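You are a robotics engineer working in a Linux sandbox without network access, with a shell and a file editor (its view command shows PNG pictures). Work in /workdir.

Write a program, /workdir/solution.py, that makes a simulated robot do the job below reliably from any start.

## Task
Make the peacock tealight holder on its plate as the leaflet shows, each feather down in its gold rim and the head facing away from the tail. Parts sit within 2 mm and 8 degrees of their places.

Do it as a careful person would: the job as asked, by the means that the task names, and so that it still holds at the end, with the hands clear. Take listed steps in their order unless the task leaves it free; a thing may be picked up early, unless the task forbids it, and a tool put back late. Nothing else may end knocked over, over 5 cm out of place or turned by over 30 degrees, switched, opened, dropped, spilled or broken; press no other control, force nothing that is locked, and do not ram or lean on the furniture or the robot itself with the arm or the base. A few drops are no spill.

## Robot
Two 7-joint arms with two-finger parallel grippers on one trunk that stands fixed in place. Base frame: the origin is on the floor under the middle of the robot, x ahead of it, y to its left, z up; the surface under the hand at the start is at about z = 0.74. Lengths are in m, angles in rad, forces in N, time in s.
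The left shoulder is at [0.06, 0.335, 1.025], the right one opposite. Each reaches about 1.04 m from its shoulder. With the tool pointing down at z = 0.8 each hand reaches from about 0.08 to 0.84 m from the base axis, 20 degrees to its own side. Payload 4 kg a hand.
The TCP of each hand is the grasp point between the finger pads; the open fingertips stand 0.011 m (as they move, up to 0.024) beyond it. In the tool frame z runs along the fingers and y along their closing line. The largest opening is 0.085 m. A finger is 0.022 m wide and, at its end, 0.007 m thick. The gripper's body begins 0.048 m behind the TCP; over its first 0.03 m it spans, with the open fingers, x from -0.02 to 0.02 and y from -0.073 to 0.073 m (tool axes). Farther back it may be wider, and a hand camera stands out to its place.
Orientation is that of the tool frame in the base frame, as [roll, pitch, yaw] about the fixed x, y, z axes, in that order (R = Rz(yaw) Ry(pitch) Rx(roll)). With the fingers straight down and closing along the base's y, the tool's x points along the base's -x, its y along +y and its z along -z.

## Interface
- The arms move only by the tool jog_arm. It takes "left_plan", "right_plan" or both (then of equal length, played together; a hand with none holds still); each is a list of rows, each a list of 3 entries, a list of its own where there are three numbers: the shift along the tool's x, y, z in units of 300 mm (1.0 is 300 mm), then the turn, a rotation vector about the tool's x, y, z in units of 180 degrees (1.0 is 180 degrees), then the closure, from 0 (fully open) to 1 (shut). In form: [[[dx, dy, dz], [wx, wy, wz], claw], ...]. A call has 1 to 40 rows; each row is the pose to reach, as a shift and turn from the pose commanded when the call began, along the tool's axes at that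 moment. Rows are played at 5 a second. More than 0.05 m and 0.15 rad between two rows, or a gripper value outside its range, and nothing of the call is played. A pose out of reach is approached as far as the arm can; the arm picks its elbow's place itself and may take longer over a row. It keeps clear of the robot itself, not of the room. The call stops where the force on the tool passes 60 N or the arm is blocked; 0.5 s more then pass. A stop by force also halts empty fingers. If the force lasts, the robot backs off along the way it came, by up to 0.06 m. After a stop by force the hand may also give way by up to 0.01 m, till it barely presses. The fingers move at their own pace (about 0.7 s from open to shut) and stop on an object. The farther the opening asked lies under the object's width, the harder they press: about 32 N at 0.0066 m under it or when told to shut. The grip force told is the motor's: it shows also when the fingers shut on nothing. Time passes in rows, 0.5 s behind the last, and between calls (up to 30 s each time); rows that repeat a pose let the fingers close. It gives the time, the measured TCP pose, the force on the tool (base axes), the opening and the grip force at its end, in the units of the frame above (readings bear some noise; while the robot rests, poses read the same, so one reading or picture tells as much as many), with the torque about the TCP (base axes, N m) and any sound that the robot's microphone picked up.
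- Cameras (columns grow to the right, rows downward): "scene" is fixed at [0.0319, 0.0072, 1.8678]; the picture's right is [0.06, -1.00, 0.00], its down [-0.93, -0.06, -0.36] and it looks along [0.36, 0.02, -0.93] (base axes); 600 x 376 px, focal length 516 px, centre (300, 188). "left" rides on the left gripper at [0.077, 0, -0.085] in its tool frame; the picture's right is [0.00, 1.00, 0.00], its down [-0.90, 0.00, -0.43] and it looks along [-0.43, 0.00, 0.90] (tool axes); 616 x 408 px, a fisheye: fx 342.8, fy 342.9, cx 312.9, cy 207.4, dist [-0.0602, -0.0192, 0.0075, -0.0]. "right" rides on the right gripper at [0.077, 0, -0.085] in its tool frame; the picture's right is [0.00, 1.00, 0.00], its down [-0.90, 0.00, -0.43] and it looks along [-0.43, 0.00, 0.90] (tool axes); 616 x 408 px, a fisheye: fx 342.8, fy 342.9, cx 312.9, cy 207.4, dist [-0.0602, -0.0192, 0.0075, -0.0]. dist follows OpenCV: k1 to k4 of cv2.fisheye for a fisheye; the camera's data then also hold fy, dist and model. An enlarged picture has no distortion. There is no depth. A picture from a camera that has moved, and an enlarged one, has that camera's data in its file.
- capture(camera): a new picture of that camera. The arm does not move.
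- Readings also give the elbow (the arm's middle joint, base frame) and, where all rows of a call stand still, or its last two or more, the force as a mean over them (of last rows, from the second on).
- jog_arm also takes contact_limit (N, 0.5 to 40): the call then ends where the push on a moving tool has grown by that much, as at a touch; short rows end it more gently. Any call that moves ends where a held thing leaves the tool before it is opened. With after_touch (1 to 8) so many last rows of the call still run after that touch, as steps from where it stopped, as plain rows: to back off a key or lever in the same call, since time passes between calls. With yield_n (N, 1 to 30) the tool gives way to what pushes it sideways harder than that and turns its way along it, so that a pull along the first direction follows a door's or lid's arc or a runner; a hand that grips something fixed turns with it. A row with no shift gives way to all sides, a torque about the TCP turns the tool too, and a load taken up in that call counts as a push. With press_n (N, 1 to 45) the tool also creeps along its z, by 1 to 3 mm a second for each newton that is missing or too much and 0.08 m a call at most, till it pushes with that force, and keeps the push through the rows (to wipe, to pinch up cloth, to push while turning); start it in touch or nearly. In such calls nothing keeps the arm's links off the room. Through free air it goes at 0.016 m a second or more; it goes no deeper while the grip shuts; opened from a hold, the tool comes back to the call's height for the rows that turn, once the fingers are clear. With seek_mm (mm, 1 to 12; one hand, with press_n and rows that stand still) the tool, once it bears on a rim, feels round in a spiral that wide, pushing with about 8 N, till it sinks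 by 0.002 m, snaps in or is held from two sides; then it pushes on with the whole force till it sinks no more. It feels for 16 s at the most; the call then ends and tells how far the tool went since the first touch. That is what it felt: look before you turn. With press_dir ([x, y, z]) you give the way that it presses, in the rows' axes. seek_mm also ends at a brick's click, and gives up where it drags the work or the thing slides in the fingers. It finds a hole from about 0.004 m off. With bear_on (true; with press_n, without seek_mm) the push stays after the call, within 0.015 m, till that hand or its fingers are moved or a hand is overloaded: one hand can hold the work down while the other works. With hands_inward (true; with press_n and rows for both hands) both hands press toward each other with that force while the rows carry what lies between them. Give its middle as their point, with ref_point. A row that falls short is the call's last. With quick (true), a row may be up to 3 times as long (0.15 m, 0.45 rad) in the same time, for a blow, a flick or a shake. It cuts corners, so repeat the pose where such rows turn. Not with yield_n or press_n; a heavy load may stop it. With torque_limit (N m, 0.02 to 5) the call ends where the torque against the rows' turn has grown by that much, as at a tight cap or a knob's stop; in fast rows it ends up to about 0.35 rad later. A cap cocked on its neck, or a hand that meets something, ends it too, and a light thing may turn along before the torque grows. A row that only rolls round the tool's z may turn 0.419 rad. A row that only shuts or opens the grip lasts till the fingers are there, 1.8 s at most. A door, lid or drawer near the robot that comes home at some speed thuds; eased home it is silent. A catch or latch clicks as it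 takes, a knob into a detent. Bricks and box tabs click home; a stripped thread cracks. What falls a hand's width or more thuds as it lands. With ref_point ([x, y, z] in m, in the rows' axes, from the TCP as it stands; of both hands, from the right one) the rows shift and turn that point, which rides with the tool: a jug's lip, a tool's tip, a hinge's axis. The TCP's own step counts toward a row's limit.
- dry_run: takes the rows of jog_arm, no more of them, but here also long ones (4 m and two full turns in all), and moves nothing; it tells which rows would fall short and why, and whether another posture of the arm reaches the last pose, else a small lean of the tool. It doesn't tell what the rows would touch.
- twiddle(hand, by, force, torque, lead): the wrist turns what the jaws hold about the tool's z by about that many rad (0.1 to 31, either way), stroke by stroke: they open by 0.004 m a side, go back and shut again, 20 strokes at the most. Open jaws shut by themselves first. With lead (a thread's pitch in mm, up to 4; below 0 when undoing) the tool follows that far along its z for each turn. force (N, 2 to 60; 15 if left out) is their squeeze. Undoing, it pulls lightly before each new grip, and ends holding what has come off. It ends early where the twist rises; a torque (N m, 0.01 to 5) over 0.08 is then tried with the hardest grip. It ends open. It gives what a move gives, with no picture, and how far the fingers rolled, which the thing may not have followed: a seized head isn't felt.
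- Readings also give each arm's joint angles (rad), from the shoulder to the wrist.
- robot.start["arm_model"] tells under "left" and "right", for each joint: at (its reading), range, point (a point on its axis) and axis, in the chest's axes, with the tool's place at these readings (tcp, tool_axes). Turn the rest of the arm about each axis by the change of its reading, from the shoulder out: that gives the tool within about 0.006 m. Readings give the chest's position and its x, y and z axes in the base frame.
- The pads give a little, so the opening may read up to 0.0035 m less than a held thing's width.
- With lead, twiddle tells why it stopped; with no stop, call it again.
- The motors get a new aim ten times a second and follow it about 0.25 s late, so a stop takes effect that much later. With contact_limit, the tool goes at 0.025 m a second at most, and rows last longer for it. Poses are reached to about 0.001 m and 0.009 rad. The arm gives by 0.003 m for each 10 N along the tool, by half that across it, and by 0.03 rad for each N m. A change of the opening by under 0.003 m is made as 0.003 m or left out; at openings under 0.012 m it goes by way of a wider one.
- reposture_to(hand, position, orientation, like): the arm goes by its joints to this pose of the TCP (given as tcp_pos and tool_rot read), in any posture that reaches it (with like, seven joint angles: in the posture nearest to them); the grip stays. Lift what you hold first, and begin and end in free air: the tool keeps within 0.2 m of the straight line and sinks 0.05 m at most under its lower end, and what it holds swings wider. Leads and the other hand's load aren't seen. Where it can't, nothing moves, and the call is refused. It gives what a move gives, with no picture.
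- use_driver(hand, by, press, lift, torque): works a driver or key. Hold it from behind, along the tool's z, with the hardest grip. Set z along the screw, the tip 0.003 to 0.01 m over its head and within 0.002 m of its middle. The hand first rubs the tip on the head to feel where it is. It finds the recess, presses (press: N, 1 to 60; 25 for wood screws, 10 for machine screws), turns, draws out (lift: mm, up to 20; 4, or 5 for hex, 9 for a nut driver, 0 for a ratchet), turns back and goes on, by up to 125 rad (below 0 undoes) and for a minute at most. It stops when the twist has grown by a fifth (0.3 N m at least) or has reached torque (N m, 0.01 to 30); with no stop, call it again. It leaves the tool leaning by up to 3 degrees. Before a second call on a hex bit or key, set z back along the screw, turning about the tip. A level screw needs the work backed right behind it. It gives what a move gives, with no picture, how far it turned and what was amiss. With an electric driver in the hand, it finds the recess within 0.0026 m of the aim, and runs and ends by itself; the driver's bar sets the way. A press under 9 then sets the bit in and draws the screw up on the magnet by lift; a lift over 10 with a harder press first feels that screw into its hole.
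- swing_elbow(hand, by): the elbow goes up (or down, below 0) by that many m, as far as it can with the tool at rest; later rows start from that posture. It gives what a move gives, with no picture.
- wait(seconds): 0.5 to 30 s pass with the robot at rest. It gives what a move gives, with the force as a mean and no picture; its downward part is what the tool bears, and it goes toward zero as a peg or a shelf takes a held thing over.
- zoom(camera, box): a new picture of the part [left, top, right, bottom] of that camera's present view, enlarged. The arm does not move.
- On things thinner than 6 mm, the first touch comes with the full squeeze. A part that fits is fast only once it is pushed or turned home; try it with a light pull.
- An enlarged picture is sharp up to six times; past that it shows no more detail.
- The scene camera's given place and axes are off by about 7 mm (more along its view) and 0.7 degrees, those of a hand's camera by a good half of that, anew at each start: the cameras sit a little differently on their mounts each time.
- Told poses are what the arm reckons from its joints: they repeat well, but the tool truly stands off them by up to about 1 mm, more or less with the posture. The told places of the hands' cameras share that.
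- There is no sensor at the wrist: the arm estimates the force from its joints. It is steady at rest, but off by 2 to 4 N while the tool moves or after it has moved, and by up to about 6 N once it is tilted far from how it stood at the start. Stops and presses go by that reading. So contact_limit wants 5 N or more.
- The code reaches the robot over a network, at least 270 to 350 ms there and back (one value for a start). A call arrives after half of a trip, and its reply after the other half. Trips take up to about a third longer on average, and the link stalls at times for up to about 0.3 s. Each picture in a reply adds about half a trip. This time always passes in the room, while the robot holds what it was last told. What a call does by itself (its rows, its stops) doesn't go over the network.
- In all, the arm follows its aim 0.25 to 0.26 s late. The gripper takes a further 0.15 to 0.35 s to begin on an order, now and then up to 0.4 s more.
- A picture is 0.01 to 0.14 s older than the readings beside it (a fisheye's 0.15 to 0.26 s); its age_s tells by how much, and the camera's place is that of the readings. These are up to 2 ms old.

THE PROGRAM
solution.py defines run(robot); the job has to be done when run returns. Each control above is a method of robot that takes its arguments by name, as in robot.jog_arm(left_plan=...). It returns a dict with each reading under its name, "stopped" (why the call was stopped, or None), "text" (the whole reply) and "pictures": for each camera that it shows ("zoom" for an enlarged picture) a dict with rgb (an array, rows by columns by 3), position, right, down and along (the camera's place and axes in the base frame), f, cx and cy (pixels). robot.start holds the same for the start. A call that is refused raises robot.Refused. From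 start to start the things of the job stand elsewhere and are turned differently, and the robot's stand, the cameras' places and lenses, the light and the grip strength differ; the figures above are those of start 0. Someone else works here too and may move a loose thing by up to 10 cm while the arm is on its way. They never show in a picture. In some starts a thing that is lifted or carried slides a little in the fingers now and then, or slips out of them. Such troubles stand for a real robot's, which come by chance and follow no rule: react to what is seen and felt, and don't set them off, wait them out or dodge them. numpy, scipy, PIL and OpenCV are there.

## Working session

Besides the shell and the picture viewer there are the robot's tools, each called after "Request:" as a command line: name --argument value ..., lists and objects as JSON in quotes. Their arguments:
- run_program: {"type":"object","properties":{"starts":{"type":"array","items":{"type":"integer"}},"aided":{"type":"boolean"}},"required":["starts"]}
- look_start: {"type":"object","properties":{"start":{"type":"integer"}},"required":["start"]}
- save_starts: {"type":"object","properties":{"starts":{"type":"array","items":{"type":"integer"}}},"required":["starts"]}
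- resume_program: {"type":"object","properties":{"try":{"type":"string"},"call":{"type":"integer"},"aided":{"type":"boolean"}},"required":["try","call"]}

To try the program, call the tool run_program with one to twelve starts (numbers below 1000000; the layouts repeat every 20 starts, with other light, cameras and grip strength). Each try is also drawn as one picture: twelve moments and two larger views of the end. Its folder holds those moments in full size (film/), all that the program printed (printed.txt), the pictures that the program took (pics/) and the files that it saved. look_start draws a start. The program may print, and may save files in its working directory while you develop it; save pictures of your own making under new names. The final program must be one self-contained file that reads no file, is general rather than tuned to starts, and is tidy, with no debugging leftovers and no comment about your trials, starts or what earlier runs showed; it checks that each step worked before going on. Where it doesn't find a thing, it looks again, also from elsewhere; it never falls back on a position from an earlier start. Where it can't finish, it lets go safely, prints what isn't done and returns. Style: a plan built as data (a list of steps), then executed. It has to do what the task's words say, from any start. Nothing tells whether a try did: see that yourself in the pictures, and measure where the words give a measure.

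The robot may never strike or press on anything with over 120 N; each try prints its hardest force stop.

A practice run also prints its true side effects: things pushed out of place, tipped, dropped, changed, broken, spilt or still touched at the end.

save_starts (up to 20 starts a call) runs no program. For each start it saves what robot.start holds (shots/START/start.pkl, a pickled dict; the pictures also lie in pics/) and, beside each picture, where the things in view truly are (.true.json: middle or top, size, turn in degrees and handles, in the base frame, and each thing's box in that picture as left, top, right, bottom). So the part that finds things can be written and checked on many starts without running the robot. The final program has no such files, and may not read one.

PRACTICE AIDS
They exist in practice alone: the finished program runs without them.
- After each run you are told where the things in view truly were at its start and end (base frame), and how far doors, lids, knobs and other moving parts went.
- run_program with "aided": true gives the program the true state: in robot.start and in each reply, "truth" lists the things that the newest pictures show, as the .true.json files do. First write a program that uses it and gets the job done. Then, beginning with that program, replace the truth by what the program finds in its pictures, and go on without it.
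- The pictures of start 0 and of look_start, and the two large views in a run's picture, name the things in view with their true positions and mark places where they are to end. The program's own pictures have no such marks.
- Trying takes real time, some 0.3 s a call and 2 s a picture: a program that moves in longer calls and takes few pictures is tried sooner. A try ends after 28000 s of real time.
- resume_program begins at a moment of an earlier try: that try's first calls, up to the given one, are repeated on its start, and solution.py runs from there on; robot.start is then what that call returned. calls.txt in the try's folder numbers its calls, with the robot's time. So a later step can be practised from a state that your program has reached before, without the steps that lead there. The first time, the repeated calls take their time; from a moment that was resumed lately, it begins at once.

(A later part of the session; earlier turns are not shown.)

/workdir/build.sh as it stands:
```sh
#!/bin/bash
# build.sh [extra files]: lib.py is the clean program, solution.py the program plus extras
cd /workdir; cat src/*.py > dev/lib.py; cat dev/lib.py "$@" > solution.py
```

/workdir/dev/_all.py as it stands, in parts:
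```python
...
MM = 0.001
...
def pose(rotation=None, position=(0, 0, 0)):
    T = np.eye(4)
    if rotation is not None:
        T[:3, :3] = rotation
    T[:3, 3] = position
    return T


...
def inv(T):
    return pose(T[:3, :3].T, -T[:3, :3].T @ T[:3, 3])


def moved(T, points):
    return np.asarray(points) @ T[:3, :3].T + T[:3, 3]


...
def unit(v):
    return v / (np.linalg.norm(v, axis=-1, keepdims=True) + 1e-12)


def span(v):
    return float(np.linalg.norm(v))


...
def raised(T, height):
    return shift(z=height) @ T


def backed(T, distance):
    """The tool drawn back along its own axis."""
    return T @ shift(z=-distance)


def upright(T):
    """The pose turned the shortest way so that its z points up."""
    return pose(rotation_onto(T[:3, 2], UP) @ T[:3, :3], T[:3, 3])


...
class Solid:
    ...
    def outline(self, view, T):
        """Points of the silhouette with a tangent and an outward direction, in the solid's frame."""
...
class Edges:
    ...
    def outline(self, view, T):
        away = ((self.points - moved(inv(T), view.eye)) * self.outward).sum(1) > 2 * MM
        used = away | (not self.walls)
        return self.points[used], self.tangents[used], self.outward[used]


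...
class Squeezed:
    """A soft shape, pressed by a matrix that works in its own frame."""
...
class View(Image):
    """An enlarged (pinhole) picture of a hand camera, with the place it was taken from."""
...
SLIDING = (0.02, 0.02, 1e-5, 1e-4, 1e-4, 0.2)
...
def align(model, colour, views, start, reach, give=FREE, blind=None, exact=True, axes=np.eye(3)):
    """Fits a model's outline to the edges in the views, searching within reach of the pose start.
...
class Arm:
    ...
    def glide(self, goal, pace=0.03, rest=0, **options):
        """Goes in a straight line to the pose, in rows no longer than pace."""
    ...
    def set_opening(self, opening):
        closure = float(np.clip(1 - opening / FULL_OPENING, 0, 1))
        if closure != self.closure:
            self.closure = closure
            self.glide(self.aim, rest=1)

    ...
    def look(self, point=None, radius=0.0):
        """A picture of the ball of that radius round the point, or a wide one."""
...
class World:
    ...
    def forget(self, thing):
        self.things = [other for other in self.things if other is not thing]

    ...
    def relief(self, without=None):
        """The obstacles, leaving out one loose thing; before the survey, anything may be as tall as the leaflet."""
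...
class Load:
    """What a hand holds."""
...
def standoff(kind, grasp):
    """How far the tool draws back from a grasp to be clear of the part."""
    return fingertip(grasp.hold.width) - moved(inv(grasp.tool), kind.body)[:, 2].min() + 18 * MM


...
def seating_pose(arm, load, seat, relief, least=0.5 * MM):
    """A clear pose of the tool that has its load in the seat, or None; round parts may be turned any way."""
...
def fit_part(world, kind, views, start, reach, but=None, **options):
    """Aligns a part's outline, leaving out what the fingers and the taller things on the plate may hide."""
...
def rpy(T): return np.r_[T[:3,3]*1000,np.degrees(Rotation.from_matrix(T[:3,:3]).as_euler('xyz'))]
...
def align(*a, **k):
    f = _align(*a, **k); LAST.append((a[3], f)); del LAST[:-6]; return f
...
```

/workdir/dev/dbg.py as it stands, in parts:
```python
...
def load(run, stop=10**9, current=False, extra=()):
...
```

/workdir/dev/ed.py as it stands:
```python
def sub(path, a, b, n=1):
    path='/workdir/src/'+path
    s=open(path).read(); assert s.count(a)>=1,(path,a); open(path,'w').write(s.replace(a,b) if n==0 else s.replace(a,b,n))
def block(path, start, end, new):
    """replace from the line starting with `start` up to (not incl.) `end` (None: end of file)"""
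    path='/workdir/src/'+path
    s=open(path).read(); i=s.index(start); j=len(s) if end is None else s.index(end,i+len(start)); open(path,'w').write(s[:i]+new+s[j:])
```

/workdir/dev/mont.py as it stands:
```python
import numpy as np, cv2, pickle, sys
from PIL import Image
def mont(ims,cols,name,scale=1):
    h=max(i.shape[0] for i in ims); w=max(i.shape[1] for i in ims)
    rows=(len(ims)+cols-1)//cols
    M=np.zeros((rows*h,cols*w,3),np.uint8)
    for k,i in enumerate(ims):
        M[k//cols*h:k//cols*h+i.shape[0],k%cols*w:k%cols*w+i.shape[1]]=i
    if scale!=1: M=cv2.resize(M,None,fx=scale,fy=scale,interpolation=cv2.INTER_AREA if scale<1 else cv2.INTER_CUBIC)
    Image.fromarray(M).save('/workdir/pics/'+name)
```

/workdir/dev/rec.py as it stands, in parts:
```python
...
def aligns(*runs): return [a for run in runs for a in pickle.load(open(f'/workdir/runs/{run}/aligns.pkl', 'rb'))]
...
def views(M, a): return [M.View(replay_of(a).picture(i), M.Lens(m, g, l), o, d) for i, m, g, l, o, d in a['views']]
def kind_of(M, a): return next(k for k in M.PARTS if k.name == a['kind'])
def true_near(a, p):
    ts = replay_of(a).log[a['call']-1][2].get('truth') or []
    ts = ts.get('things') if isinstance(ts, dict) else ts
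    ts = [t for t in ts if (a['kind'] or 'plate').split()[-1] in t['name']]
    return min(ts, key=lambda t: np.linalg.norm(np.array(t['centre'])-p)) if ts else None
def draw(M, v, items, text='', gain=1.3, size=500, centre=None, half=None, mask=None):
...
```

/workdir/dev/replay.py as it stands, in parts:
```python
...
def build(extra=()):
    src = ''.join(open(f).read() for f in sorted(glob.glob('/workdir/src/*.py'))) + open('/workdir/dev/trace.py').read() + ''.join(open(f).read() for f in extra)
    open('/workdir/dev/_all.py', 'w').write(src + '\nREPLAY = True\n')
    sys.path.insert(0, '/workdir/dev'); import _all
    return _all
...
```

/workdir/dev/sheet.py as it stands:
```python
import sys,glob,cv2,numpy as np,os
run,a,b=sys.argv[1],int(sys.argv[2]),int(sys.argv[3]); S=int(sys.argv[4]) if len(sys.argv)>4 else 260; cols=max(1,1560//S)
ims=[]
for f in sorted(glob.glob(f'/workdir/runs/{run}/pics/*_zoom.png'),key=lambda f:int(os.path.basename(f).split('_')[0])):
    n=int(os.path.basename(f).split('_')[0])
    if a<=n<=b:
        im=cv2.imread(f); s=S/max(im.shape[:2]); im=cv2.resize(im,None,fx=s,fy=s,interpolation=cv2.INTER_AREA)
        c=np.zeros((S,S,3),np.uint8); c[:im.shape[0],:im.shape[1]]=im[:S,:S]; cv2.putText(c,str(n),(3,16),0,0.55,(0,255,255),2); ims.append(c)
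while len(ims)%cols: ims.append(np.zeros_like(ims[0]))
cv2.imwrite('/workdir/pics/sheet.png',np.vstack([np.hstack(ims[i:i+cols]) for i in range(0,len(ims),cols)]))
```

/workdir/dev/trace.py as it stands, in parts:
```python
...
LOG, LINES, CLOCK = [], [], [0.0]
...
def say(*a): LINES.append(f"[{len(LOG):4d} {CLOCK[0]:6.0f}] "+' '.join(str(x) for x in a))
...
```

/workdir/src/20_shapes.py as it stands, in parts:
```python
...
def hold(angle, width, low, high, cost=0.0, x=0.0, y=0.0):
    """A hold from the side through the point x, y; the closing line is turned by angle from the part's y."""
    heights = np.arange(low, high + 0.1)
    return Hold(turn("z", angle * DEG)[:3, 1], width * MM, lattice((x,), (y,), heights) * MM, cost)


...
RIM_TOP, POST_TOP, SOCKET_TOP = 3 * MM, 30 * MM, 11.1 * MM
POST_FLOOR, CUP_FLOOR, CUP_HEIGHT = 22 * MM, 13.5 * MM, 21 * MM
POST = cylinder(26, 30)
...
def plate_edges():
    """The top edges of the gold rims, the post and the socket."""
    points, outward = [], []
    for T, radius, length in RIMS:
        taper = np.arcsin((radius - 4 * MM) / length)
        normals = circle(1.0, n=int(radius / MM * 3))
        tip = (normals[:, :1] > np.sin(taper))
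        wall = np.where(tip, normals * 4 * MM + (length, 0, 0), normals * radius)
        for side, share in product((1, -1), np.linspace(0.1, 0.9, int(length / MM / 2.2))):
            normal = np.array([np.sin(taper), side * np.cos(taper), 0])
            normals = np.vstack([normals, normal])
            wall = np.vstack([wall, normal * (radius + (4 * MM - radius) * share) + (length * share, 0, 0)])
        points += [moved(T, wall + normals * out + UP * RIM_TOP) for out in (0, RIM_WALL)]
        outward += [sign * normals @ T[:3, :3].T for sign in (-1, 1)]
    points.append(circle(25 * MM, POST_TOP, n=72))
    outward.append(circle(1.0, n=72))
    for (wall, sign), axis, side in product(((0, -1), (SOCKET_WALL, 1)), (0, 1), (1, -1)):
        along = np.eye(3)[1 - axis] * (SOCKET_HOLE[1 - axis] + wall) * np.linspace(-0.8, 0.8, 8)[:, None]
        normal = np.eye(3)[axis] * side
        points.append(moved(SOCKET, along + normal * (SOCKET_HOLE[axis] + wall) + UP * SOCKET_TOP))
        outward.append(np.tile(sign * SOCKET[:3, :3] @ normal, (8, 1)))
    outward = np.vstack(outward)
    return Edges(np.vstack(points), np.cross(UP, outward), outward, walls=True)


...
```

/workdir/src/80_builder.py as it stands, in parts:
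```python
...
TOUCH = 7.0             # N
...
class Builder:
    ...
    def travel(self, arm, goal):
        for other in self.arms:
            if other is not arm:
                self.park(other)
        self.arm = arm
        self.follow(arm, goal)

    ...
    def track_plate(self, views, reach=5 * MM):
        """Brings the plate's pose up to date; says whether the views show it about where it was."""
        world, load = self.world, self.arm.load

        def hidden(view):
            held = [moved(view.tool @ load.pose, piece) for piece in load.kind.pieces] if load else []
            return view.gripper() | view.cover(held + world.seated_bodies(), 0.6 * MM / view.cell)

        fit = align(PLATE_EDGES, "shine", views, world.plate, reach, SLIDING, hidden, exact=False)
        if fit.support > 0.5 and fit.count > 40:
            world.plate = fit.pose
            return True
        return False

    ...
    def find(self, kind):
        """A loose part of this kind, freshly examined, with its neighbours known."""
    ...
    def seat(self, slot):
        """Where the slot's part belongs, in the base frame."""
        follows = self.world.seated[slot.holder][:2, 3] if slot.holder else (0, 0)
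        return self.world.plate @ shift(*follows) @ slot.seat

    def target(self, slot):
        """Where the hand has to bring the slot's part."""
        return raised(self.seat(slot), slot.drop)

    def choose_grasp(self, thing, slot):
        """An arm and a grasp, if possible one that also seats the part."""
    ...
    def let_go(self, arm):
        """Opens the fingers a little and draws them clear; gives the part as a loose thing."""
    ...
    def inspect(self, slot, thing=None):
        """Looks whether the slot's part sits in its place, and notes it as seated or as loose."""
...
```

View /workdir/pics/m.png

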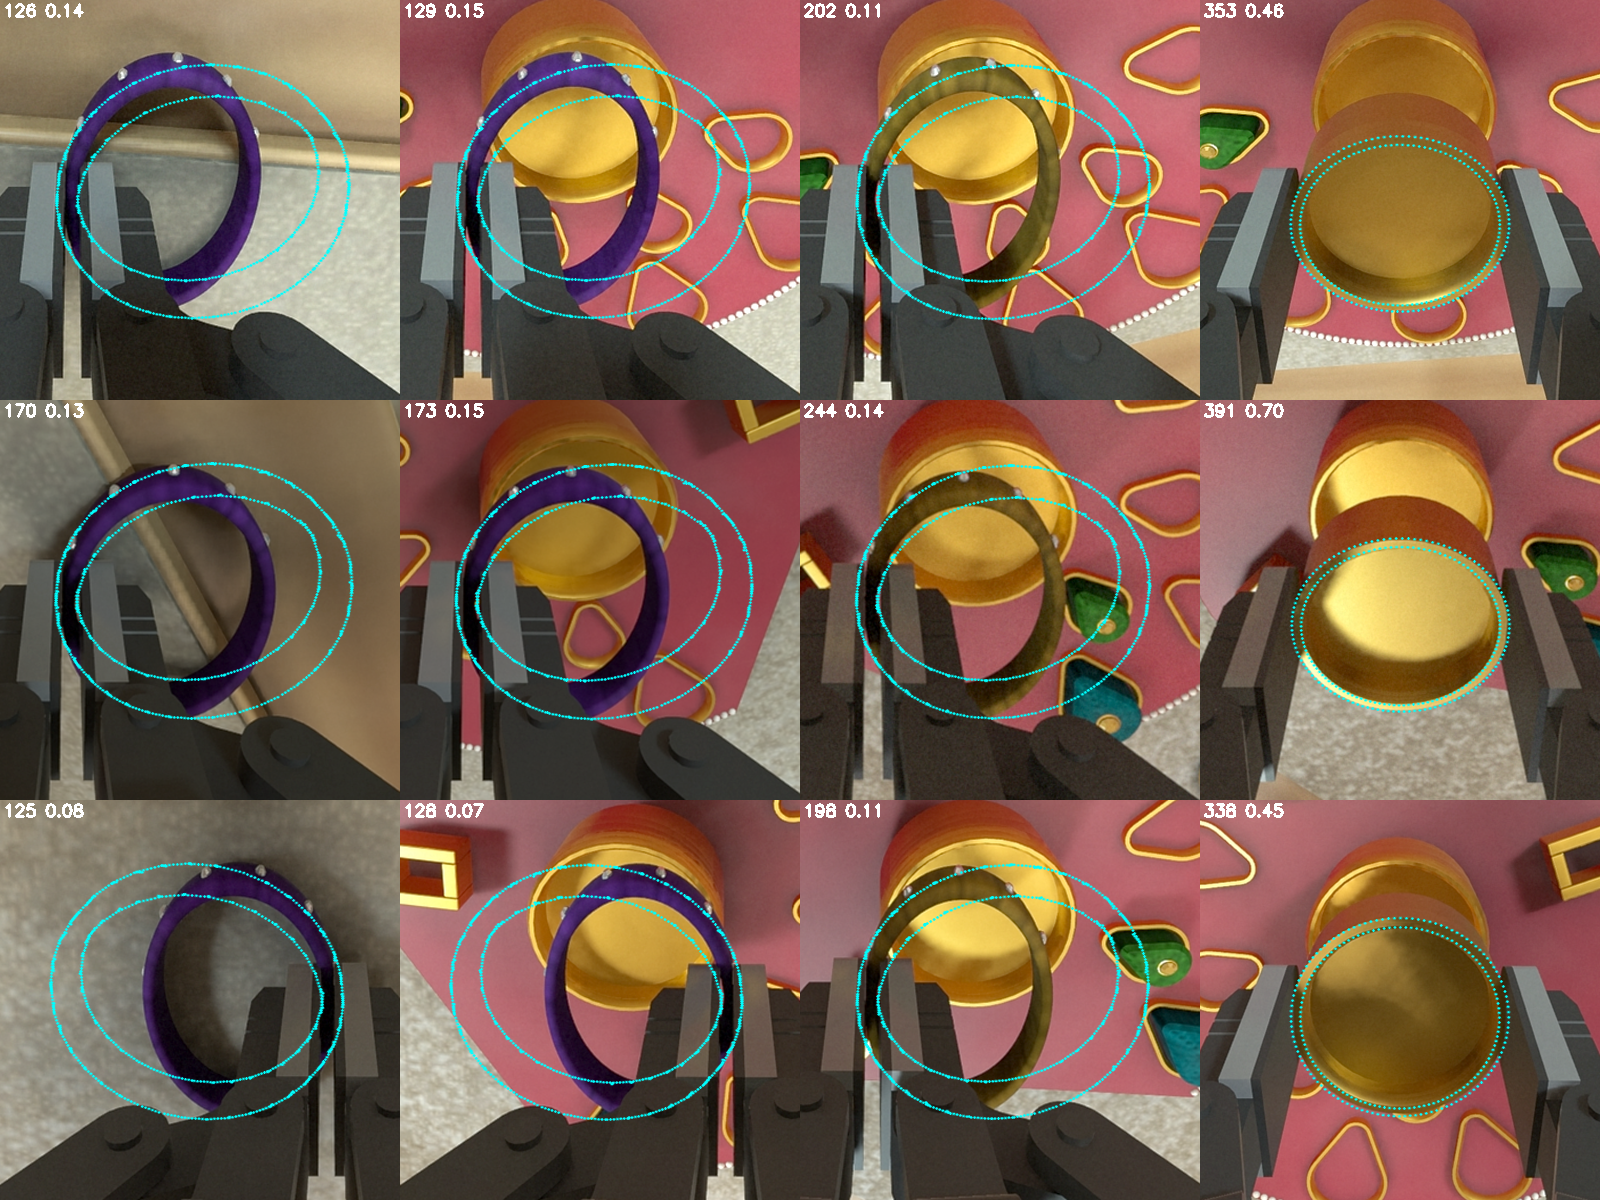

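```bash
cd /workdir/dev && cat > t26.py <<'E'
from rec import *
from mont import mont
M=build()
ims=[]
for run in ['013_start0','013_start1','013_start5','013_start11']:
    A=aligns(run)
    i=next(i for i,a in enumerate(A) if a['kind']=='peacock head' and a['who'][0]=='measure_load' and 'watch_load' in a['who'])
    a,p=A[i],A[i+1]
    v=views(M,a)[0]; k=kind_of(M,a)
    ims.append(draw(M,v,[(k.outline[0],a['pose']),(M.PLATE_EDGES,p['pose'])],f"{a['call']} {a['support']:.2f} {p['support']:.2f}/{p['count']}",size=400))
for run in ['013_start0','013_start1','013_start5','013_start11']:
    A=aligns(run)
    L=[a for a in A if a['kind']=='candle cup' and 'inspect' in a['who']]
    L=[a for a in L if a['call']==L[0]['call']]
    for a in L: print(run,a['call'],'%.2f'%a['support'],M.rpy(M.inv(a['plate'])@a['pose']))
    a=max(L,key=lambda a:a['support']); k=kind_of(M,a)
    for v in views(M,a): ims.append(draw(M,v,[(k.outline[0],a['pose'])],f"{a['call']} {a['support']:.2f}",size=400,centre=M.moved(a['pose'],k.middle),half=0.035))
    L=[a for a in A if a['kind']=='tealight' and 'inspect' in a['who']]
    for a in L: print('   tealight',a['call'],'%.2f'%a['support'],M.rpy(M.inv(a['plate'])@a['pose']))
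mont(ims,4,'m.png')
E
python t26.py
```

```text
013_start0 410 0.98 [ 0.4 -0.1 20.4  0.2  1.3 -6.1]
013_start0 410 0.97 [ 0.4 -0.1 20.4  0.8  1.1 20.7]
013_start0 410 0.96 [ 0.4 -0.1 20.4  0.8  1.1 20.4]
013_start0 410 0.65 [ 0.6 -0.6 22.   0.  -0.  -3.3]
   tealight 448 0.62 [-0.5 -1.1 34.4 -2.5  1.9 -3.8]
   tealight 448 0.63 [-0.5 -1.1 34.4 -2.5  1.9 -3.5]
   tealight 448 0.62 [-0.5 -1.1 34.4 -2.6  1.8 -5.8]
   tealight 448 0.63 [-0.8  0.1 35.5 -0.   0.   4.6]
013_start1 397 0.95 [ 0.  -0.1 21.  -0.2 -0.3 -4.2]
013_start1 397 0.96 [-0.1 -0.1 20.9 -0.2  0.1  8.3]
013_start1 397 0.96 [ -0.   -0.1  21.   -0.2  -0.2 -14.3]
013_start1 397 0.73 [-0.4  0.1 22.  -0.   0.   3. ]
   tealight 427 0.75 [ 0.5 -0.2 35.  -0.4  1.6  7.1]
   tealight 427 0.74 [  0.5  -0.2  35.   -1.1   1.1 -25.2]
   tealight 427 0.76 [ 0.5 -0.2 35.  -0.6  1.5 -1.3]
   tealight 427 0.70 [ 1.  -0.  35.5 -0.  -0.   5.2]
013_start5 403 0.93 [-0.3  0.2 20.2  0.8 -0.6 13. ]
013_start5 403 0.90 [-0.3  0.2 20.2  1.  -0.4  0.5]
013_start5 403 0.00 [ -0.3   0.2  20.2   0.9  -0.  -20.7]
013_start5 403 0.65 [ 0.7  0.4 22.  -0.   0.   4.5]
   tealight 446 0.90 [-1.5 -0.6 34.9 -1.3  1.7 -2.4]
   tealight 446 0.90 [-1.5 -0.6 34.9 -1.1  1.8  1.2]
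   tealight 446 0.91 [-1.5 -0.6 34.9 -1.1  1.8  2.7]
   tealight 446 0.83 [-1.  -0.1 35.5 -0.   0.   2.9]
013_start11 370 0.97 [-0.8 -0.3 20.3  0.1 -0.3 -8.3]
013_start11 370 0.97 [-0.8 -0.3 20.3  0.1 -0.3 -0.6]
013_start11 370 0.97 [-0.8 -0.3 20.3 -0.1 -0.4 14.3]
013_start11 370 0.68 [-0.1 -0.9 22.   0.  -0.  -1.2]
   tealight 476 0.92 [-0.4 -1.  35.  -0.4  1.7 -2.3]
   tealight 476 0.92 [-0.4 -1.  35.  -0.4  1.7 -2.6]
   tealight 476 0.91 [-0.3 -1.  35.  -0.2  1.7  5.3]
   tealight 476 0.86 [ 0.2 -0.9 35.5  0.   0.  -2.4]
```

View /workdir/pics/m.png

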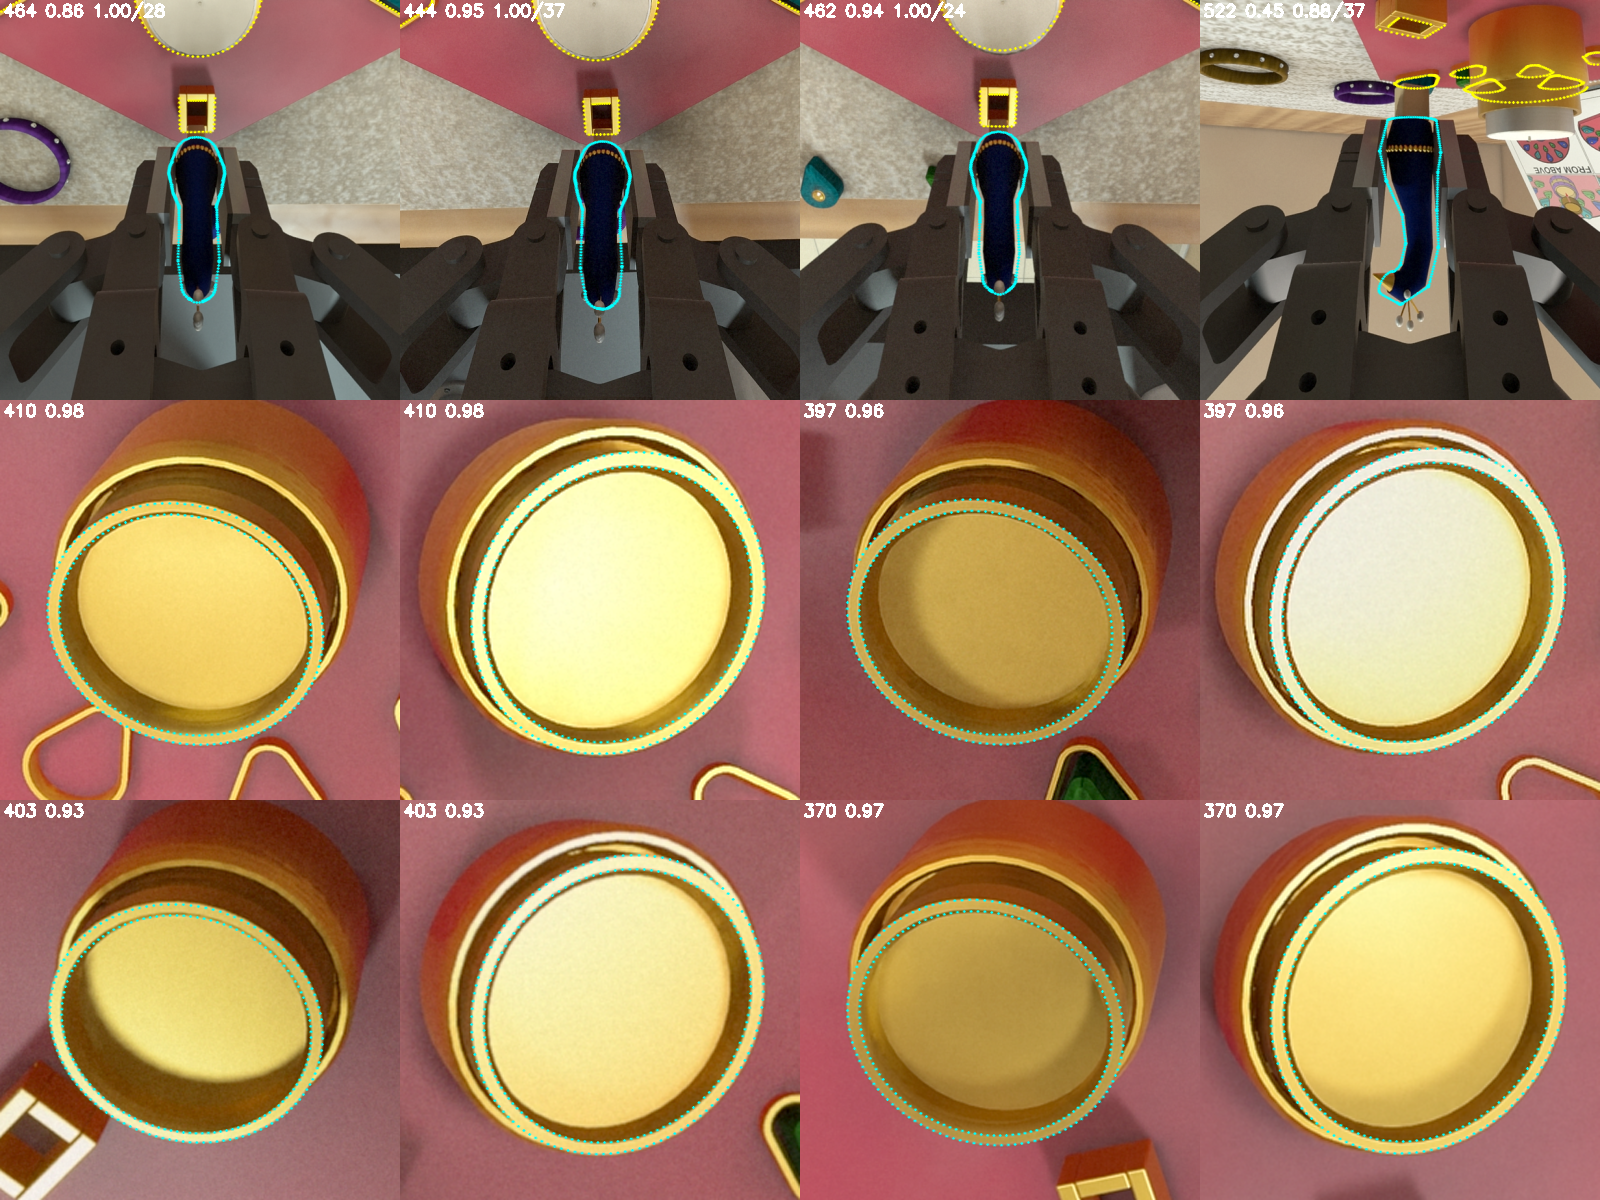

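```bash
cd /workdir/dev && cat > t27.py <<'E'
from rec import *
from mont import mont
M=build()
ims=[]
for run in ['013_start0','013_start1','013_start5','013_start11']:
    A=aligns(run)
    for kind in ('purple bangle','gold bangle','candle cup','tealight','peacock head'):
      L=[a for a in A if a['kind']==kind and a['who'][0]=='measure_load']
      for a in L[:2]:
        v=views(M,a)[0]; k=kind_of(M,a)
        P=M.inv(v.tool)@a['start']; z=a['start'][:3,2]; x=M.unit(np.cross(v.tool[:3,1],z))
        best=[]
        for sy in (np.arange(0.6,0.82,0.02) if k.is_ring else np.arange(0.78,1.01,0.02)):
          for sx in ((1,1.04,1.08) if k.is_ring else (1,)):
            m=M.Squeezed(k.outline[0],M.inv(P)@np.diag([sx,sy,1,1])@P)
            f=M.align(m,'shade' if k is M.HEAD else k.outline[1],[v],a['start'],0.003,(0.003,0.001,1e-5,1e-4,1e-4,0.2 if k is M.HEAD else 1e-4),M.View.gripper,axes=np.c_[x,np.cross(z,x),z])
            best.append((f.support,sy,sx,f,m))
        s,sy,sx,f,m=max(best,key=lambda b:b[0])
        t=true_near(a,f.pose[:3,3])
        print(run,a['call'],kind,'open %.1f s%.2f sy%.2f sx%.2f'%(v.opening*1000,s,sy,sx),M.moved(M.inv(v.tool)@f.pose,k.middle)*1000,'true',M.moved(M.inv(v.tool),t['centre'])*1000,t['tilt'])
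        if k.is_ring and a is L[1]: ims.append(draw(M,v,[(m,f.pose)],f"{a['call']} {s:.2f}",size=400,centre=M.moved(a['start'],k.middle),half=0.045))
mont(ims,4,'m.png')
E
time python t27.py
```

```text
013_start0 126 purple bangle open 4.1 s0.74 sy0.66 sx1.00 [ 2.9 28.4 23.1] true [ 0.3 27.5 23.2] 1
013_start0 129 purple bangle open 4.1 s0.73 sy0.66 sx1.04 [ 1.7 28.3 23.1] true [ 0.8 28.3 23.8] 1
013_start0 199 gold bangle open 4.1 s0.70 sy0.68 sx1.00 [ 1.9 28.1 23.9] true [ 0.6 27.8 24.1] 1
013_start0 202 gold bangle open 4.1 s0.32 sy0.64 sx1.08 [ 4.3 29.2 23.9] true [-0.  27.9 24.1] 1
013_start0 349 candle cup open 44.9 s0.95 sy0.98 sx1.00 [ 0.4  0.2 22.4] true [ 0.  -0.4 22.7] 22
013_start0 353 candle cup open 44.9 s0.46 sy1.00 sx1.00 [ 0.7  0.1 22.4] true [-0.6  0.1 22.5] 1
013_start0 426 tealight open 37.7 s0.61 sy0.94 sx1.00 [-0.4  0.  23.8] true [ 0.   0.4 24.2] 0
013_start0 429 tealight open 37.7 s0.92 sy0.98 sx1.00 [-1.   0.  23.8] true [-0.4  0.4 24.1] 0
013_start0 460 peacock head open 17.7 s0.92 sy0.78 sx1.00 [-2.8  0.2  3.3] true [-3.  -1.   3.9] 0
013_start0 464 peacock head open 17.7 s0.94 sy0.78 sx1.00 [-2.8  0.1  3.3] true [-3.7 -1.   4.2] 0
013_start1 189 purple bangle open 4.8 s0.68 sy0.74 sx1.00 [  2.  -28.7  23.7] true [  0.8 -26.6  23.3] 15
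013_start1 192 purple bangle open 4.4 s0.82 sy0.72 sx1.00 [  1.5 -27.9  23.7] true [  1.2 -27.6  23.2] 1
013_start1 236 gold bangle open 4.8 s0.78 sy0.72 sx1.04 [ -0.  -27.5  23.6] true [  0.9 -27.5  24. ] 1
013_start1 240 gold bangle open 4.4 s0.32 sy0.72 sx1.00 [  0.3 -27.   23.6] true [  0.1 -28.   23.8] 1
013_start1 381 candle cup open 44.8 s0.77 sy1.00 sx1.00 [ 0.1 -0.2 22.4] true [-1.   1.2 23.3] 0
013_start1 385 candle cup open 44.8 s0.95 sy1.00 sx1.00 [ 0.2 -0.2 22.4] true [-1.1  0.5 22.5] 0
013_start1 413 tealight open 38.0 s0.98 sy1.00 sx1.00 [ 0.7 -0.2 22.5] true [ 1.3  0.9 22.8] 0
013_start1 417 tealight open 38.0 s0.95 sy1.00 sx1.00 [ 0.7 -0.2 22.5] true [ 1.1  0.8 22.6] 0
013_start1 439 peacock head open 18.8 s1.00 sy0.84 sx1.00 [-3.3  0.   3.1] true [-2.8 -0.7  2.4] 1
013_start1 444 peacock head open 18.8 s0.92 sy0.84 sx1.00 [-3.3 -0.1  3.1] true [-2.6 -0.2  3.1] 1
013_start5 170 purple bangle open 4.7 s0.70 sy0.74 sx1.00 [-1.3 27.1 23.4] true [-0.7 27.6 23.3] 17
013_start5 173 purple bangle open 4.3 s0.76 sy0.72 sx1.08 [-3.2 27.  23.4] true [-0.8 28.1 22.5] 1
013_start5 241 gold bangle open 4.7 s0.70 sy0.74 sx1.00 [-1.4 27.2 24.1] true [-2.4 27.4 24.7] 1
013_start5 244 gold bangle open 4.3 s0.40 sy0.70 sx1.00 [-2.6 27.7 24.1] true [-2.6 27.6 25. ] 1
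013_start5 387 candle cup open 44.9 s0.71 sy0.96 sx1.00 [ 0.5  0.2 22.3] true [-2.  -0.7 24. ] 0
013_start5 391 candle cup open 44.9 s0.64 sy0.96 sx1.00 [ 0.5  0.2 22.3] true [-1.2 -0.6 23.5] 0
013_start5 433 tealight open 37.8 s0.99 sy0.98 sx1.00 [ 1.3  0.1 22.9] true [-1.9 -0.  25. ] 0
013_start5 436 tealight open 37.8 s1.00 sy0.98 sx1.00 [ 1.2  0.1 22.9] true [-1.3  0.2 25.3] 0
013_start5 458 peacock head open 18.3 s0.96 sy0.80 sx1.00 [-2.5  0.1  3.4] true [-3.8 -1.2  4.5] 0
013_start5 462 peacock head open 18.3 s0.97 sy0.80 sx1.00 [-2.5  0.   3.4] true [-3.8  0.3  4.4] 0
013_start11 125 purple bangle open 3.6 s0.77 sy0.68 sx1.08 [ -2.  -27.   23.7] true [ -0.  -28.7  23.2] 1
013_start11 128 purple bangle open 3.6 s0.85 sy0.68 sx1.08 [ -2.1 -26.7  23.7] true [  0.3 -28.2  23.2] 1
013_start11 194 gold bangle open 4.0 s0.79 sy0.68 sx1.04 [-2.3 26.6 23. ] true [-1.9 27.5 23.9] 17
013_start11 198 gold bangle open 4.0 s0.38 sy0.66 sx1.00 [-2.3 27.5 23. ] true [-1.8 28.2 23.3] 1
013_start11 335 candle cup open 44.8 s0.43 sy0.98 sx1.00 [ 0.3 -0.1 22.5] true [-0.6  1.1 23.9] 0
013_start11 338 candle cup open 44.8 s0.47 sy0.98 sx1.00 [ 0.4 -0.1 22.5] true [-0.4  1.  22.6] 0
013_start11 429 tealight open 38.4 s0.43 sy1.00 sx1.00 [-0.2 -2.  23.5] true [ 1.4  1.5 24.4] 33
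013_start11 433 tealight open 38.4 s0.44 sy1.00 sx1.00 [-0.2 -2.  23.5] true [ 1.5  1.5 23.5] 10
013_start11 489 peacock head open 17.6 s0.60 sy0.84 sx1.00 [17.8 -2.  16.4] true [18.2 -2.3 15.2] 95
013_start11 517 peacock head open 17.6 s0.64 sy0.84 sx1.00 [-14.8  -3.2  10.1] true [-14.1  -2.3  10.7] 96
real	0m30.685s
user	0m30.655s
sys	0m0.159s
```

View /workdir/pics/m.png

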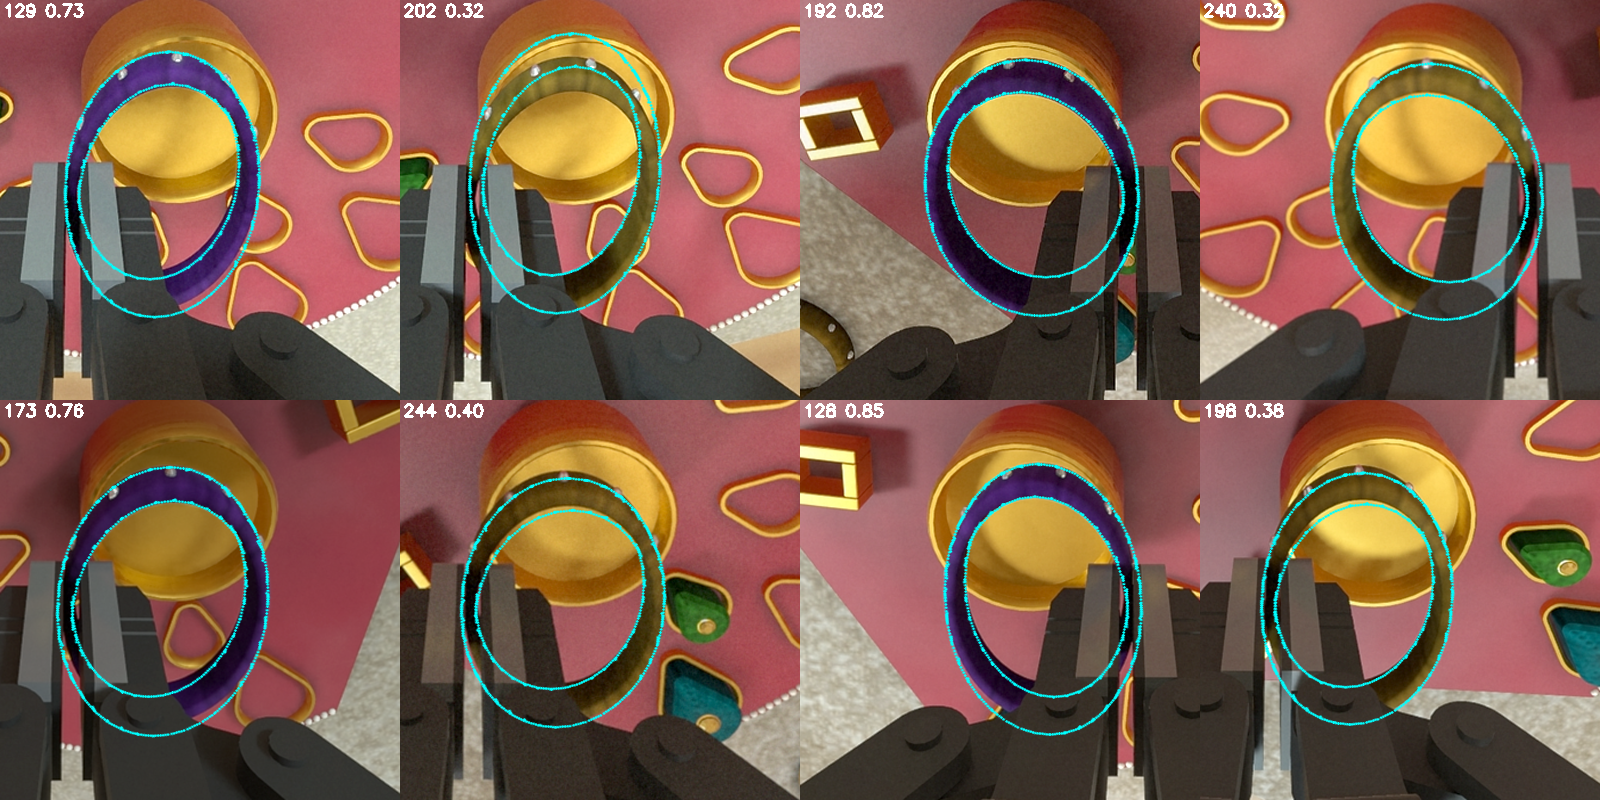

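```bash
cd /workdir/dev && python - <<'E'
from ed import *
sub('20_shapes.py','POST_FLOOR, CUP_FLOOR, CUP_HEIGHT = 22 * MM, 13.5 * MM, 21 * MM','POST_FLOOR, CUP_FLOOR, CUP_HEIGHT = 20.5 * MM, 14.5 * MM, 21 * MM')
sub('20_shapes.py','np.linspace(-0.8, 0.8, 8)','np.linspace(-0.8, 0.8, 12)')
sub('20_shapes.py','(8, 1)))','(12, 1)))')
sub('80_builder.py','fit.count > 40','fit.count > 24')
E
cat > exp1.py <<'E'
def tr(b, arm, what):
    r = LOG[-1][2]
    p = moved(arm.tcp @ arm.load.pose, arm.load.kind.middle) if arm.load else b.world.plate[:3,3]
    ts = [t for t in r['truth'] if 'bangle' in t['name']] if not isinstance(r['truth'], dict) else [t for t in r['truth']['things'] if 'bangle' in t['name']]
    t = min(ts, key=lambda t: span(np.array(t['centre'])-p)) if ts else None
    say(what, 'pred', p*1000, 'true', t and (t['centre'], t['tilt'], t['size']), 'open', arm.opening*1000, r.get(arm.side+'_gripper_force'), 'F', arm.force)
def execute(b, plan):
    w = b.world
    for slot, mode in ((plan[12], 'dia'), (plan[13], 'wall'), (plan[14], 'dia')):
        k = slot.kind
        if mode == 'dia':
            object.__setattr__(k, 'holds', tuple(hold(a, 62, 1, 9) for a in range(0, 180, 15))); object.__setattr__(slot, 'drop', 0.0)
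        th_ = b.find(k)
        arm, g = b.choose_grasp(th_, slot)
        back = standoff(k, g); width = g.hold.width
        b.travel(arm, backed(th_.pose @ g.tool, back)); arm.set_opening(width + 2*g.gap)
        fit = fit_part(w, k, [arm.look(th_.place, 0.05)], th_.pose, 5*MM, give=SLIDING)
        tool = fit.pose @ g.tool
        arm.glide(backed(tool, back-12*MM)); arm.glide(tool, pace=3*MM, contact_limit=TOUCH)
        arm.load = Load(k, g, inv(g.settled))
        for sq in ((2, 6, 12, 22, 9) if mode == 'dia' and slot is plan[12] else (4,) if mode == 'dia' else (1, 4.2, 1.2, 8)):
            arm.set_opening(width - sq*MM); tr(b, arm, f'{mode} squeeze {sq}'); arm.look(th_.place, 0.06)
        w.forget(th_)
        arm.glide(raised(arm.aim, 0.03), pace=0.01); tr(b, arm, 'lifted')
        tool = seating_pose(arm, arm.load, b.target(slot), w.relief(), -0.5*MM)
        depth = slot.entry - slot.seat[2,3] - slot.drop
        b.travel(arm, raised(tool, depth + 25*MM))
        for _ in range(2):
            v = arm.look(moved(arm.aim @ arm.load.pose, k.middle), 0.06); b.track_plate([v])
            part = v.tool @ arm.load.pose
            goal = raised(pose(upright(part)[:3,:3], b.target(slot)[:3,3]), depth + 3*MM)
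            arm.glide(goal @ inv(part) @ arm.aim, pace=0.01, rest=1); tr(b, arm, 'lined')
        for d in ((3*MM, 3*MM, depth-3*MM) if mode == 'dia' else (3*MM, 3.5*MM)):
            arm.glide(raised(arm.aim, -d), pace=1.2*MM, contact_limit=TOUCH); arm.look(moved(arm.aim @ arm.load.pose, k.middle), 0.06); tr(b, arm, f'down {d}')
        t = b.let_go(arm); tr(b, arm, 'let go')
        b.inspect(slot, t); w.seated[slot] = slot.seat
E
cd /workdir && ./build.sh dev/trace.py dev/exp1.py && python -c "import solution"
```

```text
(no output)
```

Request:
run_program --starts '[0]' --aided true

```text
start 0: the program ran to its end; ended at 325 s after 136 calls; force stops 0; side effects: diya bangle0 is still touched; picture: runs/014_start0/film.png
truly, at the start (base frame, m): peacock plate middle [0.412, 0.025, 0.772], turned -90.0 degrees; purple silk bangle middle [0.254, -0.163, 0.756], turned 89.0 degrees; gold silk bangle middle [0.373, -0.188, 0.756], turned -2.0 degrees; purple silk bangle middle [0.497, -0.361, 0.745], turned -144.0 degrees; candle cup middle [0.235, -0.047, 0.757], turned -100.0 degrees; tealight middle [0.533, -0.16, 0.759], turned -172.0 degrees; peacock head middle [0.405, -0.365, 0.78], turned 1.0 degrees; large teal feather middle [0.459, 0.187, 0.757], turned -48.0 degrees; large blue feather middle [0.538, 0.264, 0.757], turned 10.0 degrees; large teal feather middle [0.28, 0.414, 0.746], turned -98.0 degrees; large blue feather middle [0.232, 0.014, 0.749], turned 94.0 degrees; large teal feather middle [0.336, 0.409, 0.746], turned 32.0 degrees; large blue feather middle [0.305, 0.329, 0.757], turned 123.0 degrees; large teal feather middle [0.347, 0.224, 0.757], turned 65.0 degrees; small green feather middle [0.255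, 0.125, 0.757], turned -32.0 degrees; small green feather middle [0.223, 0.344, 0.746], turned -113.0 degrees
truly, at the end (base frame, m): peacock plate middle [0.412, 0.025, 0.772], turned -90.0 degrees; purple silk bangle middle [0.254, -0.163, 0.786], turned 90.0 degrees; gold silk bangle middle [0.397, 0.025, 0.789], turned -4.0 degrees; purple silk bangle middle [0.395, 0.025, 0.768], turned -141.0 degrees; candle cup middle [0.235, -0.047, 0.757], turned -100.0 degrees; tealight middle [0.533, -0.16, 0.759], turned -172.0 degrees; peacock head middle [0.405, -0.365, 0.78], turned 1.0 degrees; large teal feather middle [0.459, 0.187, 0.757], turned -48.0 degrees; large blue feather middle [0.538, 0.264, 0.757], turned 10.0 degrees; large teal feather middle [0.28, 0.414, 0.746], turned -98.0 degrees; large teal feather middle [0.336, 0.409, 0.746], turned 32.0 degrees; large blue feather middle [0.305, 0.329, 0.757], turned 123.0 degrees; large teal feather middle [0.347, 0.224, 0.757], turned 65.0 degrees; small green feather middle [0.255, 0.125, 0.757], turned -32.0 degrees; small green feather middle [0.223, 0.344, 0.746], turned -113.0 degrees; small green feather middle [0.356, 0.267, 0.757], turned -11.0 degrees
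Traceback (most recent call last):
  File "solution.py", line 2024, in run
    try: _run(Recorder(robot))
         ~~~~^^^^^^^^^^^^^^^^^
  File "solution.py", line 1949, in run
    execute(builder, PLAN)
    ~~~~~~~^^^^^^^^^^^^^^^
  File "solution.py", line 2059, in execute
    b.travel(arm, raised(tool, depth + 25*MM))
                  ~~~~~~^^^^^^^^^^^^^^^^^^^^^
  File "solution.py", line 88, in raised
    return shift(z=height) @ T
           ~~~~~~~~~~~~~~~~^~~
ValueError: matmul: Input operand 1 does not have enough dimensions (has 0, gufunc core with signature (n?,k),(k,m?)->(n?,m?) requires 1)

calls 136 sim 325 cpu 19 real 192
```

```bash
cd /workdir && grep -v "^      " runs/014_start0/trace.txt | cut -c1-210 | tail -n +5; python dev/sheet.py 014_start0 44 136; ls runs/014_start0/pics | wc -l
```

```text
[  49    187] examine right purple bangle [ 498.  -362.2  747.4] s0.80 n4 -> purple bangle [ 497.9 -361.3  740.4   -0.     0.     1.9] s0.69 n1 mid [ 497.9 -361.3  745.1] TRUE purple silk  [ 497. -361.  745.] y
[  49    187] choose_grasp right w62 gap4.0 lean0 cost-1.8 [  0.    0.   21.4 180.    0.   90. ] tool [ 497.9 -361.3  761.7 -180.     0.    91.9] 
[  56    200] dia squeeze 2 pred [ 497.7 -361.4  745.6] true ([0.497, -0.361, 0.745], 0, [0.063, 0.063, 0.01]) open 59.2 1.3 F [-0.6  0.6  0.4]
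[  58    202] STOPPED jog_arm stopped in row 2 (right hand): the held thing left the tool; the commanded pose is now the measured one
[  58    202] dia squeeze 6 pred [ 498.  -361.5  745.4] true ([0.497, -0.361, 0.745], 0, [0.063, 0.063, 0.01]) open 57.1 3.3 F [ 1.2  0.6 -1.3]
[  60    205] dia squeeze 12 pred [ 498.2 -361.4  746. ] true ([0.498, -0.361, 0.745], 0, [0.063, 0.063, 0.01]) open 50.3 11.5 F [0.3 1.1 2.1]
[  62    208] dia squeeze 22 pred [ 498.2 -361.5  746.7] true ([0.498, -0.361, 0.745], 0, [0.063, 0.063, 0.01]) open 44.5 15.9 F [-0.3  0.3  3. ]
[  64    210] dia squeeze 9 pred [ 498.1 -361.5  745.7] true ([0.498, -0.361, 0.746], 0, [0.063, 0.063, 0.01]) open 54.1 3.0 F [ 0.   0.6 -1.4]
[  66    212] lifted pred [ 497.6 -361.2  775.6] true ([0.497, -0.361, 0.775], 0, [0.063, 0.063, 0.01]) open 54.1 3.6 F [-0.9  0.4 -0.6]
[  68    216] track_plate True s0.92/322 d[ 0.8 -0.5 -0.   0.   0.  -0.3] 
[  69    218] lined pred [395.2  24.8 801. ] true ([0.395, 0.025, 0.801], 0, [0.063, 0.063, 0.01]) open 54.1 3.2 F [ 0.9  0.9 -0.7]
[  70    218] track_plate True s0.89/309 d[ 0.4 -0.4 -0.   0.   0.  -0. ] 
[  71    219] lined pred [395.1  24.5 801.5] true ([0.395, 0.025, 0.801], 0, [0.063, 0.063, 0.01]) open 54.1 3.5 F [ 0.9  0.9 -0.8]
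[  73    221] down 0.003 pred [395.1  24.7 798.9] true ([0.395, 0.025, 0.799], 0, [0.063, 0.063, 0.01]) open 54.1 None F [ 0.   1.9 -0.5]
[  75    223] down 0.003 pred [395.4  24.9 797.6] true ([0.395, 0.026, 0.798], 0, [0.063, 0.063, 0.01]) open 54.4 None F [0.1 0.2 4.1]
[  77    229] down 0.027 pred [395.5  24.7 770.5] true ([0.395, 0.025, 0.798], 0, [0.063, 0.063, 0.01]) open 54.1 None F [-0.3  0.2  4.1]
[  79    233] let go pred [395.2  24.3 763.4] true ([0.395, 0.025, 0.768], 0, [0.063, 0.063, 0.01]) open 67.7 0.1 F [-1.4  0.4 -0.5]
[  85    240] track_plate True s0.69/507 d[-0.4 -0.1 -0.   0.   0.  -0.1] 
[  85    240] inspect purple bangle number 1 on the post: True [ 0.  -0.1  0.   0.   0.   0.5] 0.81 0.84 0.81 0.44 0.44 0.77 TRUE purple silk  [0.1 0.8 4.6] yaw-141 tilt0 
[  90    246] examine right gold bangle [ 364.3 -187.3  758. ] s0.80 n5 -> gold bangle [ 373.2 -188.8  751.4    0.    -0.    -0.7] s0.68 n1 mid [ 373.2 -188.8  756.1] TRUE gold silk ba [ 373. -188.  756.] yaw-2
[  90    246] choose_grasp right w7 gap4.0 lean0 cost-0.8 [ 27.2  -4.8  28.7 180.    0.   80. ] tool [ 400.4 -193.9  780.1 -180.    -0.    79.3] 
[  96    259] wall squeeze 1 pred [ 373.7 -188.1  756.8] true ([0.373, -0.187, 0.756], 0, [0.063, 0.063, 0.01]) open 6.1000000000000005 0.7 F [-0.3  0.6  0.1]
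[  98    261] wall squeeze 4.2 pred [ 374.  -188.2  757.1] true ([0.373, -0.186, 0.756], 0, [0.063, 0.063, 0.01]) open 4.8 16.3 F [-0.4  0.5  0. ]
[ 100    264] wall squeeze 1.2 pred [ 374.  -188.2  757. ] true ([0.373, -0.187, 0.756], 0, [0.063, 0.063, 0.01]) open 5.1000000000000005 1.8 F [-0.4  0.6 -0.1]
[ 102    266] wall squeeze 8 pred [ 374.  -188.2  757. ] true ([0.373, -0.186, 0.756], 1, [0.063, 0.063, 0.01]) open 4.1000000000000005 28.0 F [-0.4  0.6  0. ]
[ 104    268] lifted pred [ 373.4 -187.8  787.1] true ([0.372, -0.185, 0.786], 1, [0.063, 0.063, 0.01]) open 4.1000000000000005 27.8 F [ 0.  0. -1.]
[ 106    270] track_plate True s0.98/172 d[ 0.6  0.1 -0.   0.   0.   0.1] 
[ 107    272] lined pred [396.   24.1 801.7] true ([0.395, 0.027, 0.801], 1, [0.063, 0.063, 0.01]) open 4.1000000000000005 28.7 F [-1.6  1.2 -1.3]
[ 108    272] track_plate True s0.96/162 d[-0.4  0.4 -0.   0.   0.   0. ] 
[ 109    274] lined pred [395.4  24.6 801.4] true ([0.395, 0.027, 0.801], 1, [0.063, 0.063, 0.01]) open 4.1000000000000005 27.5 F [-1.6  1.2 -1.3]
[ 111    276] down 0.003 pred [396.   24.8 799. ] true ([0.395, 0.027, 0.799], 1, [0.063, 0.063, 0.01]) open 4.1000000000000005 None F [-0.7  1.   1.2]
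[ 113    278] down 0.0035 pred [395.4  24.8 795. ] true ([0.394, 0.027, 0.797], 7, [0.063, 0.063, 0.01]) open 4.1000000000000005 None F [1.4 0.7 1.8]
[ 115    281] let go pred [395.1  24.7 763.4] true ([0.395, 0.025, 0.768], 0, [0.063, 0.063, 0.01]) open 12.9 0.0 F [ 0.8  1.3 -1.7]
[ 120    288] track_plate True s0.72/550 d[ 0.  -0.7 -0.   0.   0.  -0.1] 
[ 120    288] inspect gold bangle number 2 on the post: False  0.73 0.73 0.74 0.57 0.56 0.21 TRUE purple silk  [-0.1  0.9 -5.4] yaw-141 tilt0 
[ 125    295] examine right purple bangle [ 255.  -163.3  758.4] s0.80 n6 -> purple bangle [ 254.9 -163.5  751.4   -0.     0.     2.4] s0.67 n1 mid [ 254.9 -163.5  756.5] TRUE purple silk  [ 254. -163.  756.] y
[ 125    295] choose_grasp left w62 gap4.0 lean0 cost-1.8 [   0.     0.    21.4 -180.     0.   165. ] tool [ 254.9 -163.5  772.7 -180.    -0.   167.4] 
[ 134    323] dia squeeze 4 pred [ 252.8 -162.6  756.4] true ([0.254, -0.163, 0.756], 0, [0.063, 0.063, 0.01]) open 58.1 1.3 F [ 0.2 -1.1 -1.2]
[ 136    325] lifted pred [ 252.5 -163.1  786.2] true ([0.254, -0.163, 0.786], 0, [0.063, 0.063, 0.01]) open 58.1 1.7 F [-0.4 -0.2 -2.2]
[ 136    325] Traceback (most recent call last):
  File "solution.py", line 2024, in run
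    try: _run(Recorder(robot))
  File "solution.py", line 1949, in run
    execute(builder, PLAN)
    ~~~~~~~^^^^^^^^^^^^^^^
  File "solution.py", line 2059, in execute
    b.travel(arm, raised(tool, depth + 25*MM))
  File "solution.py", line 88, in raised
    return shift(z=height) @ T
ValueError: matmul: Input operand 1 does not have enough dimensions (has 0, gufunc core with signature (n?,k),(k,m?)->(n?,m?) requires 1)

114
```

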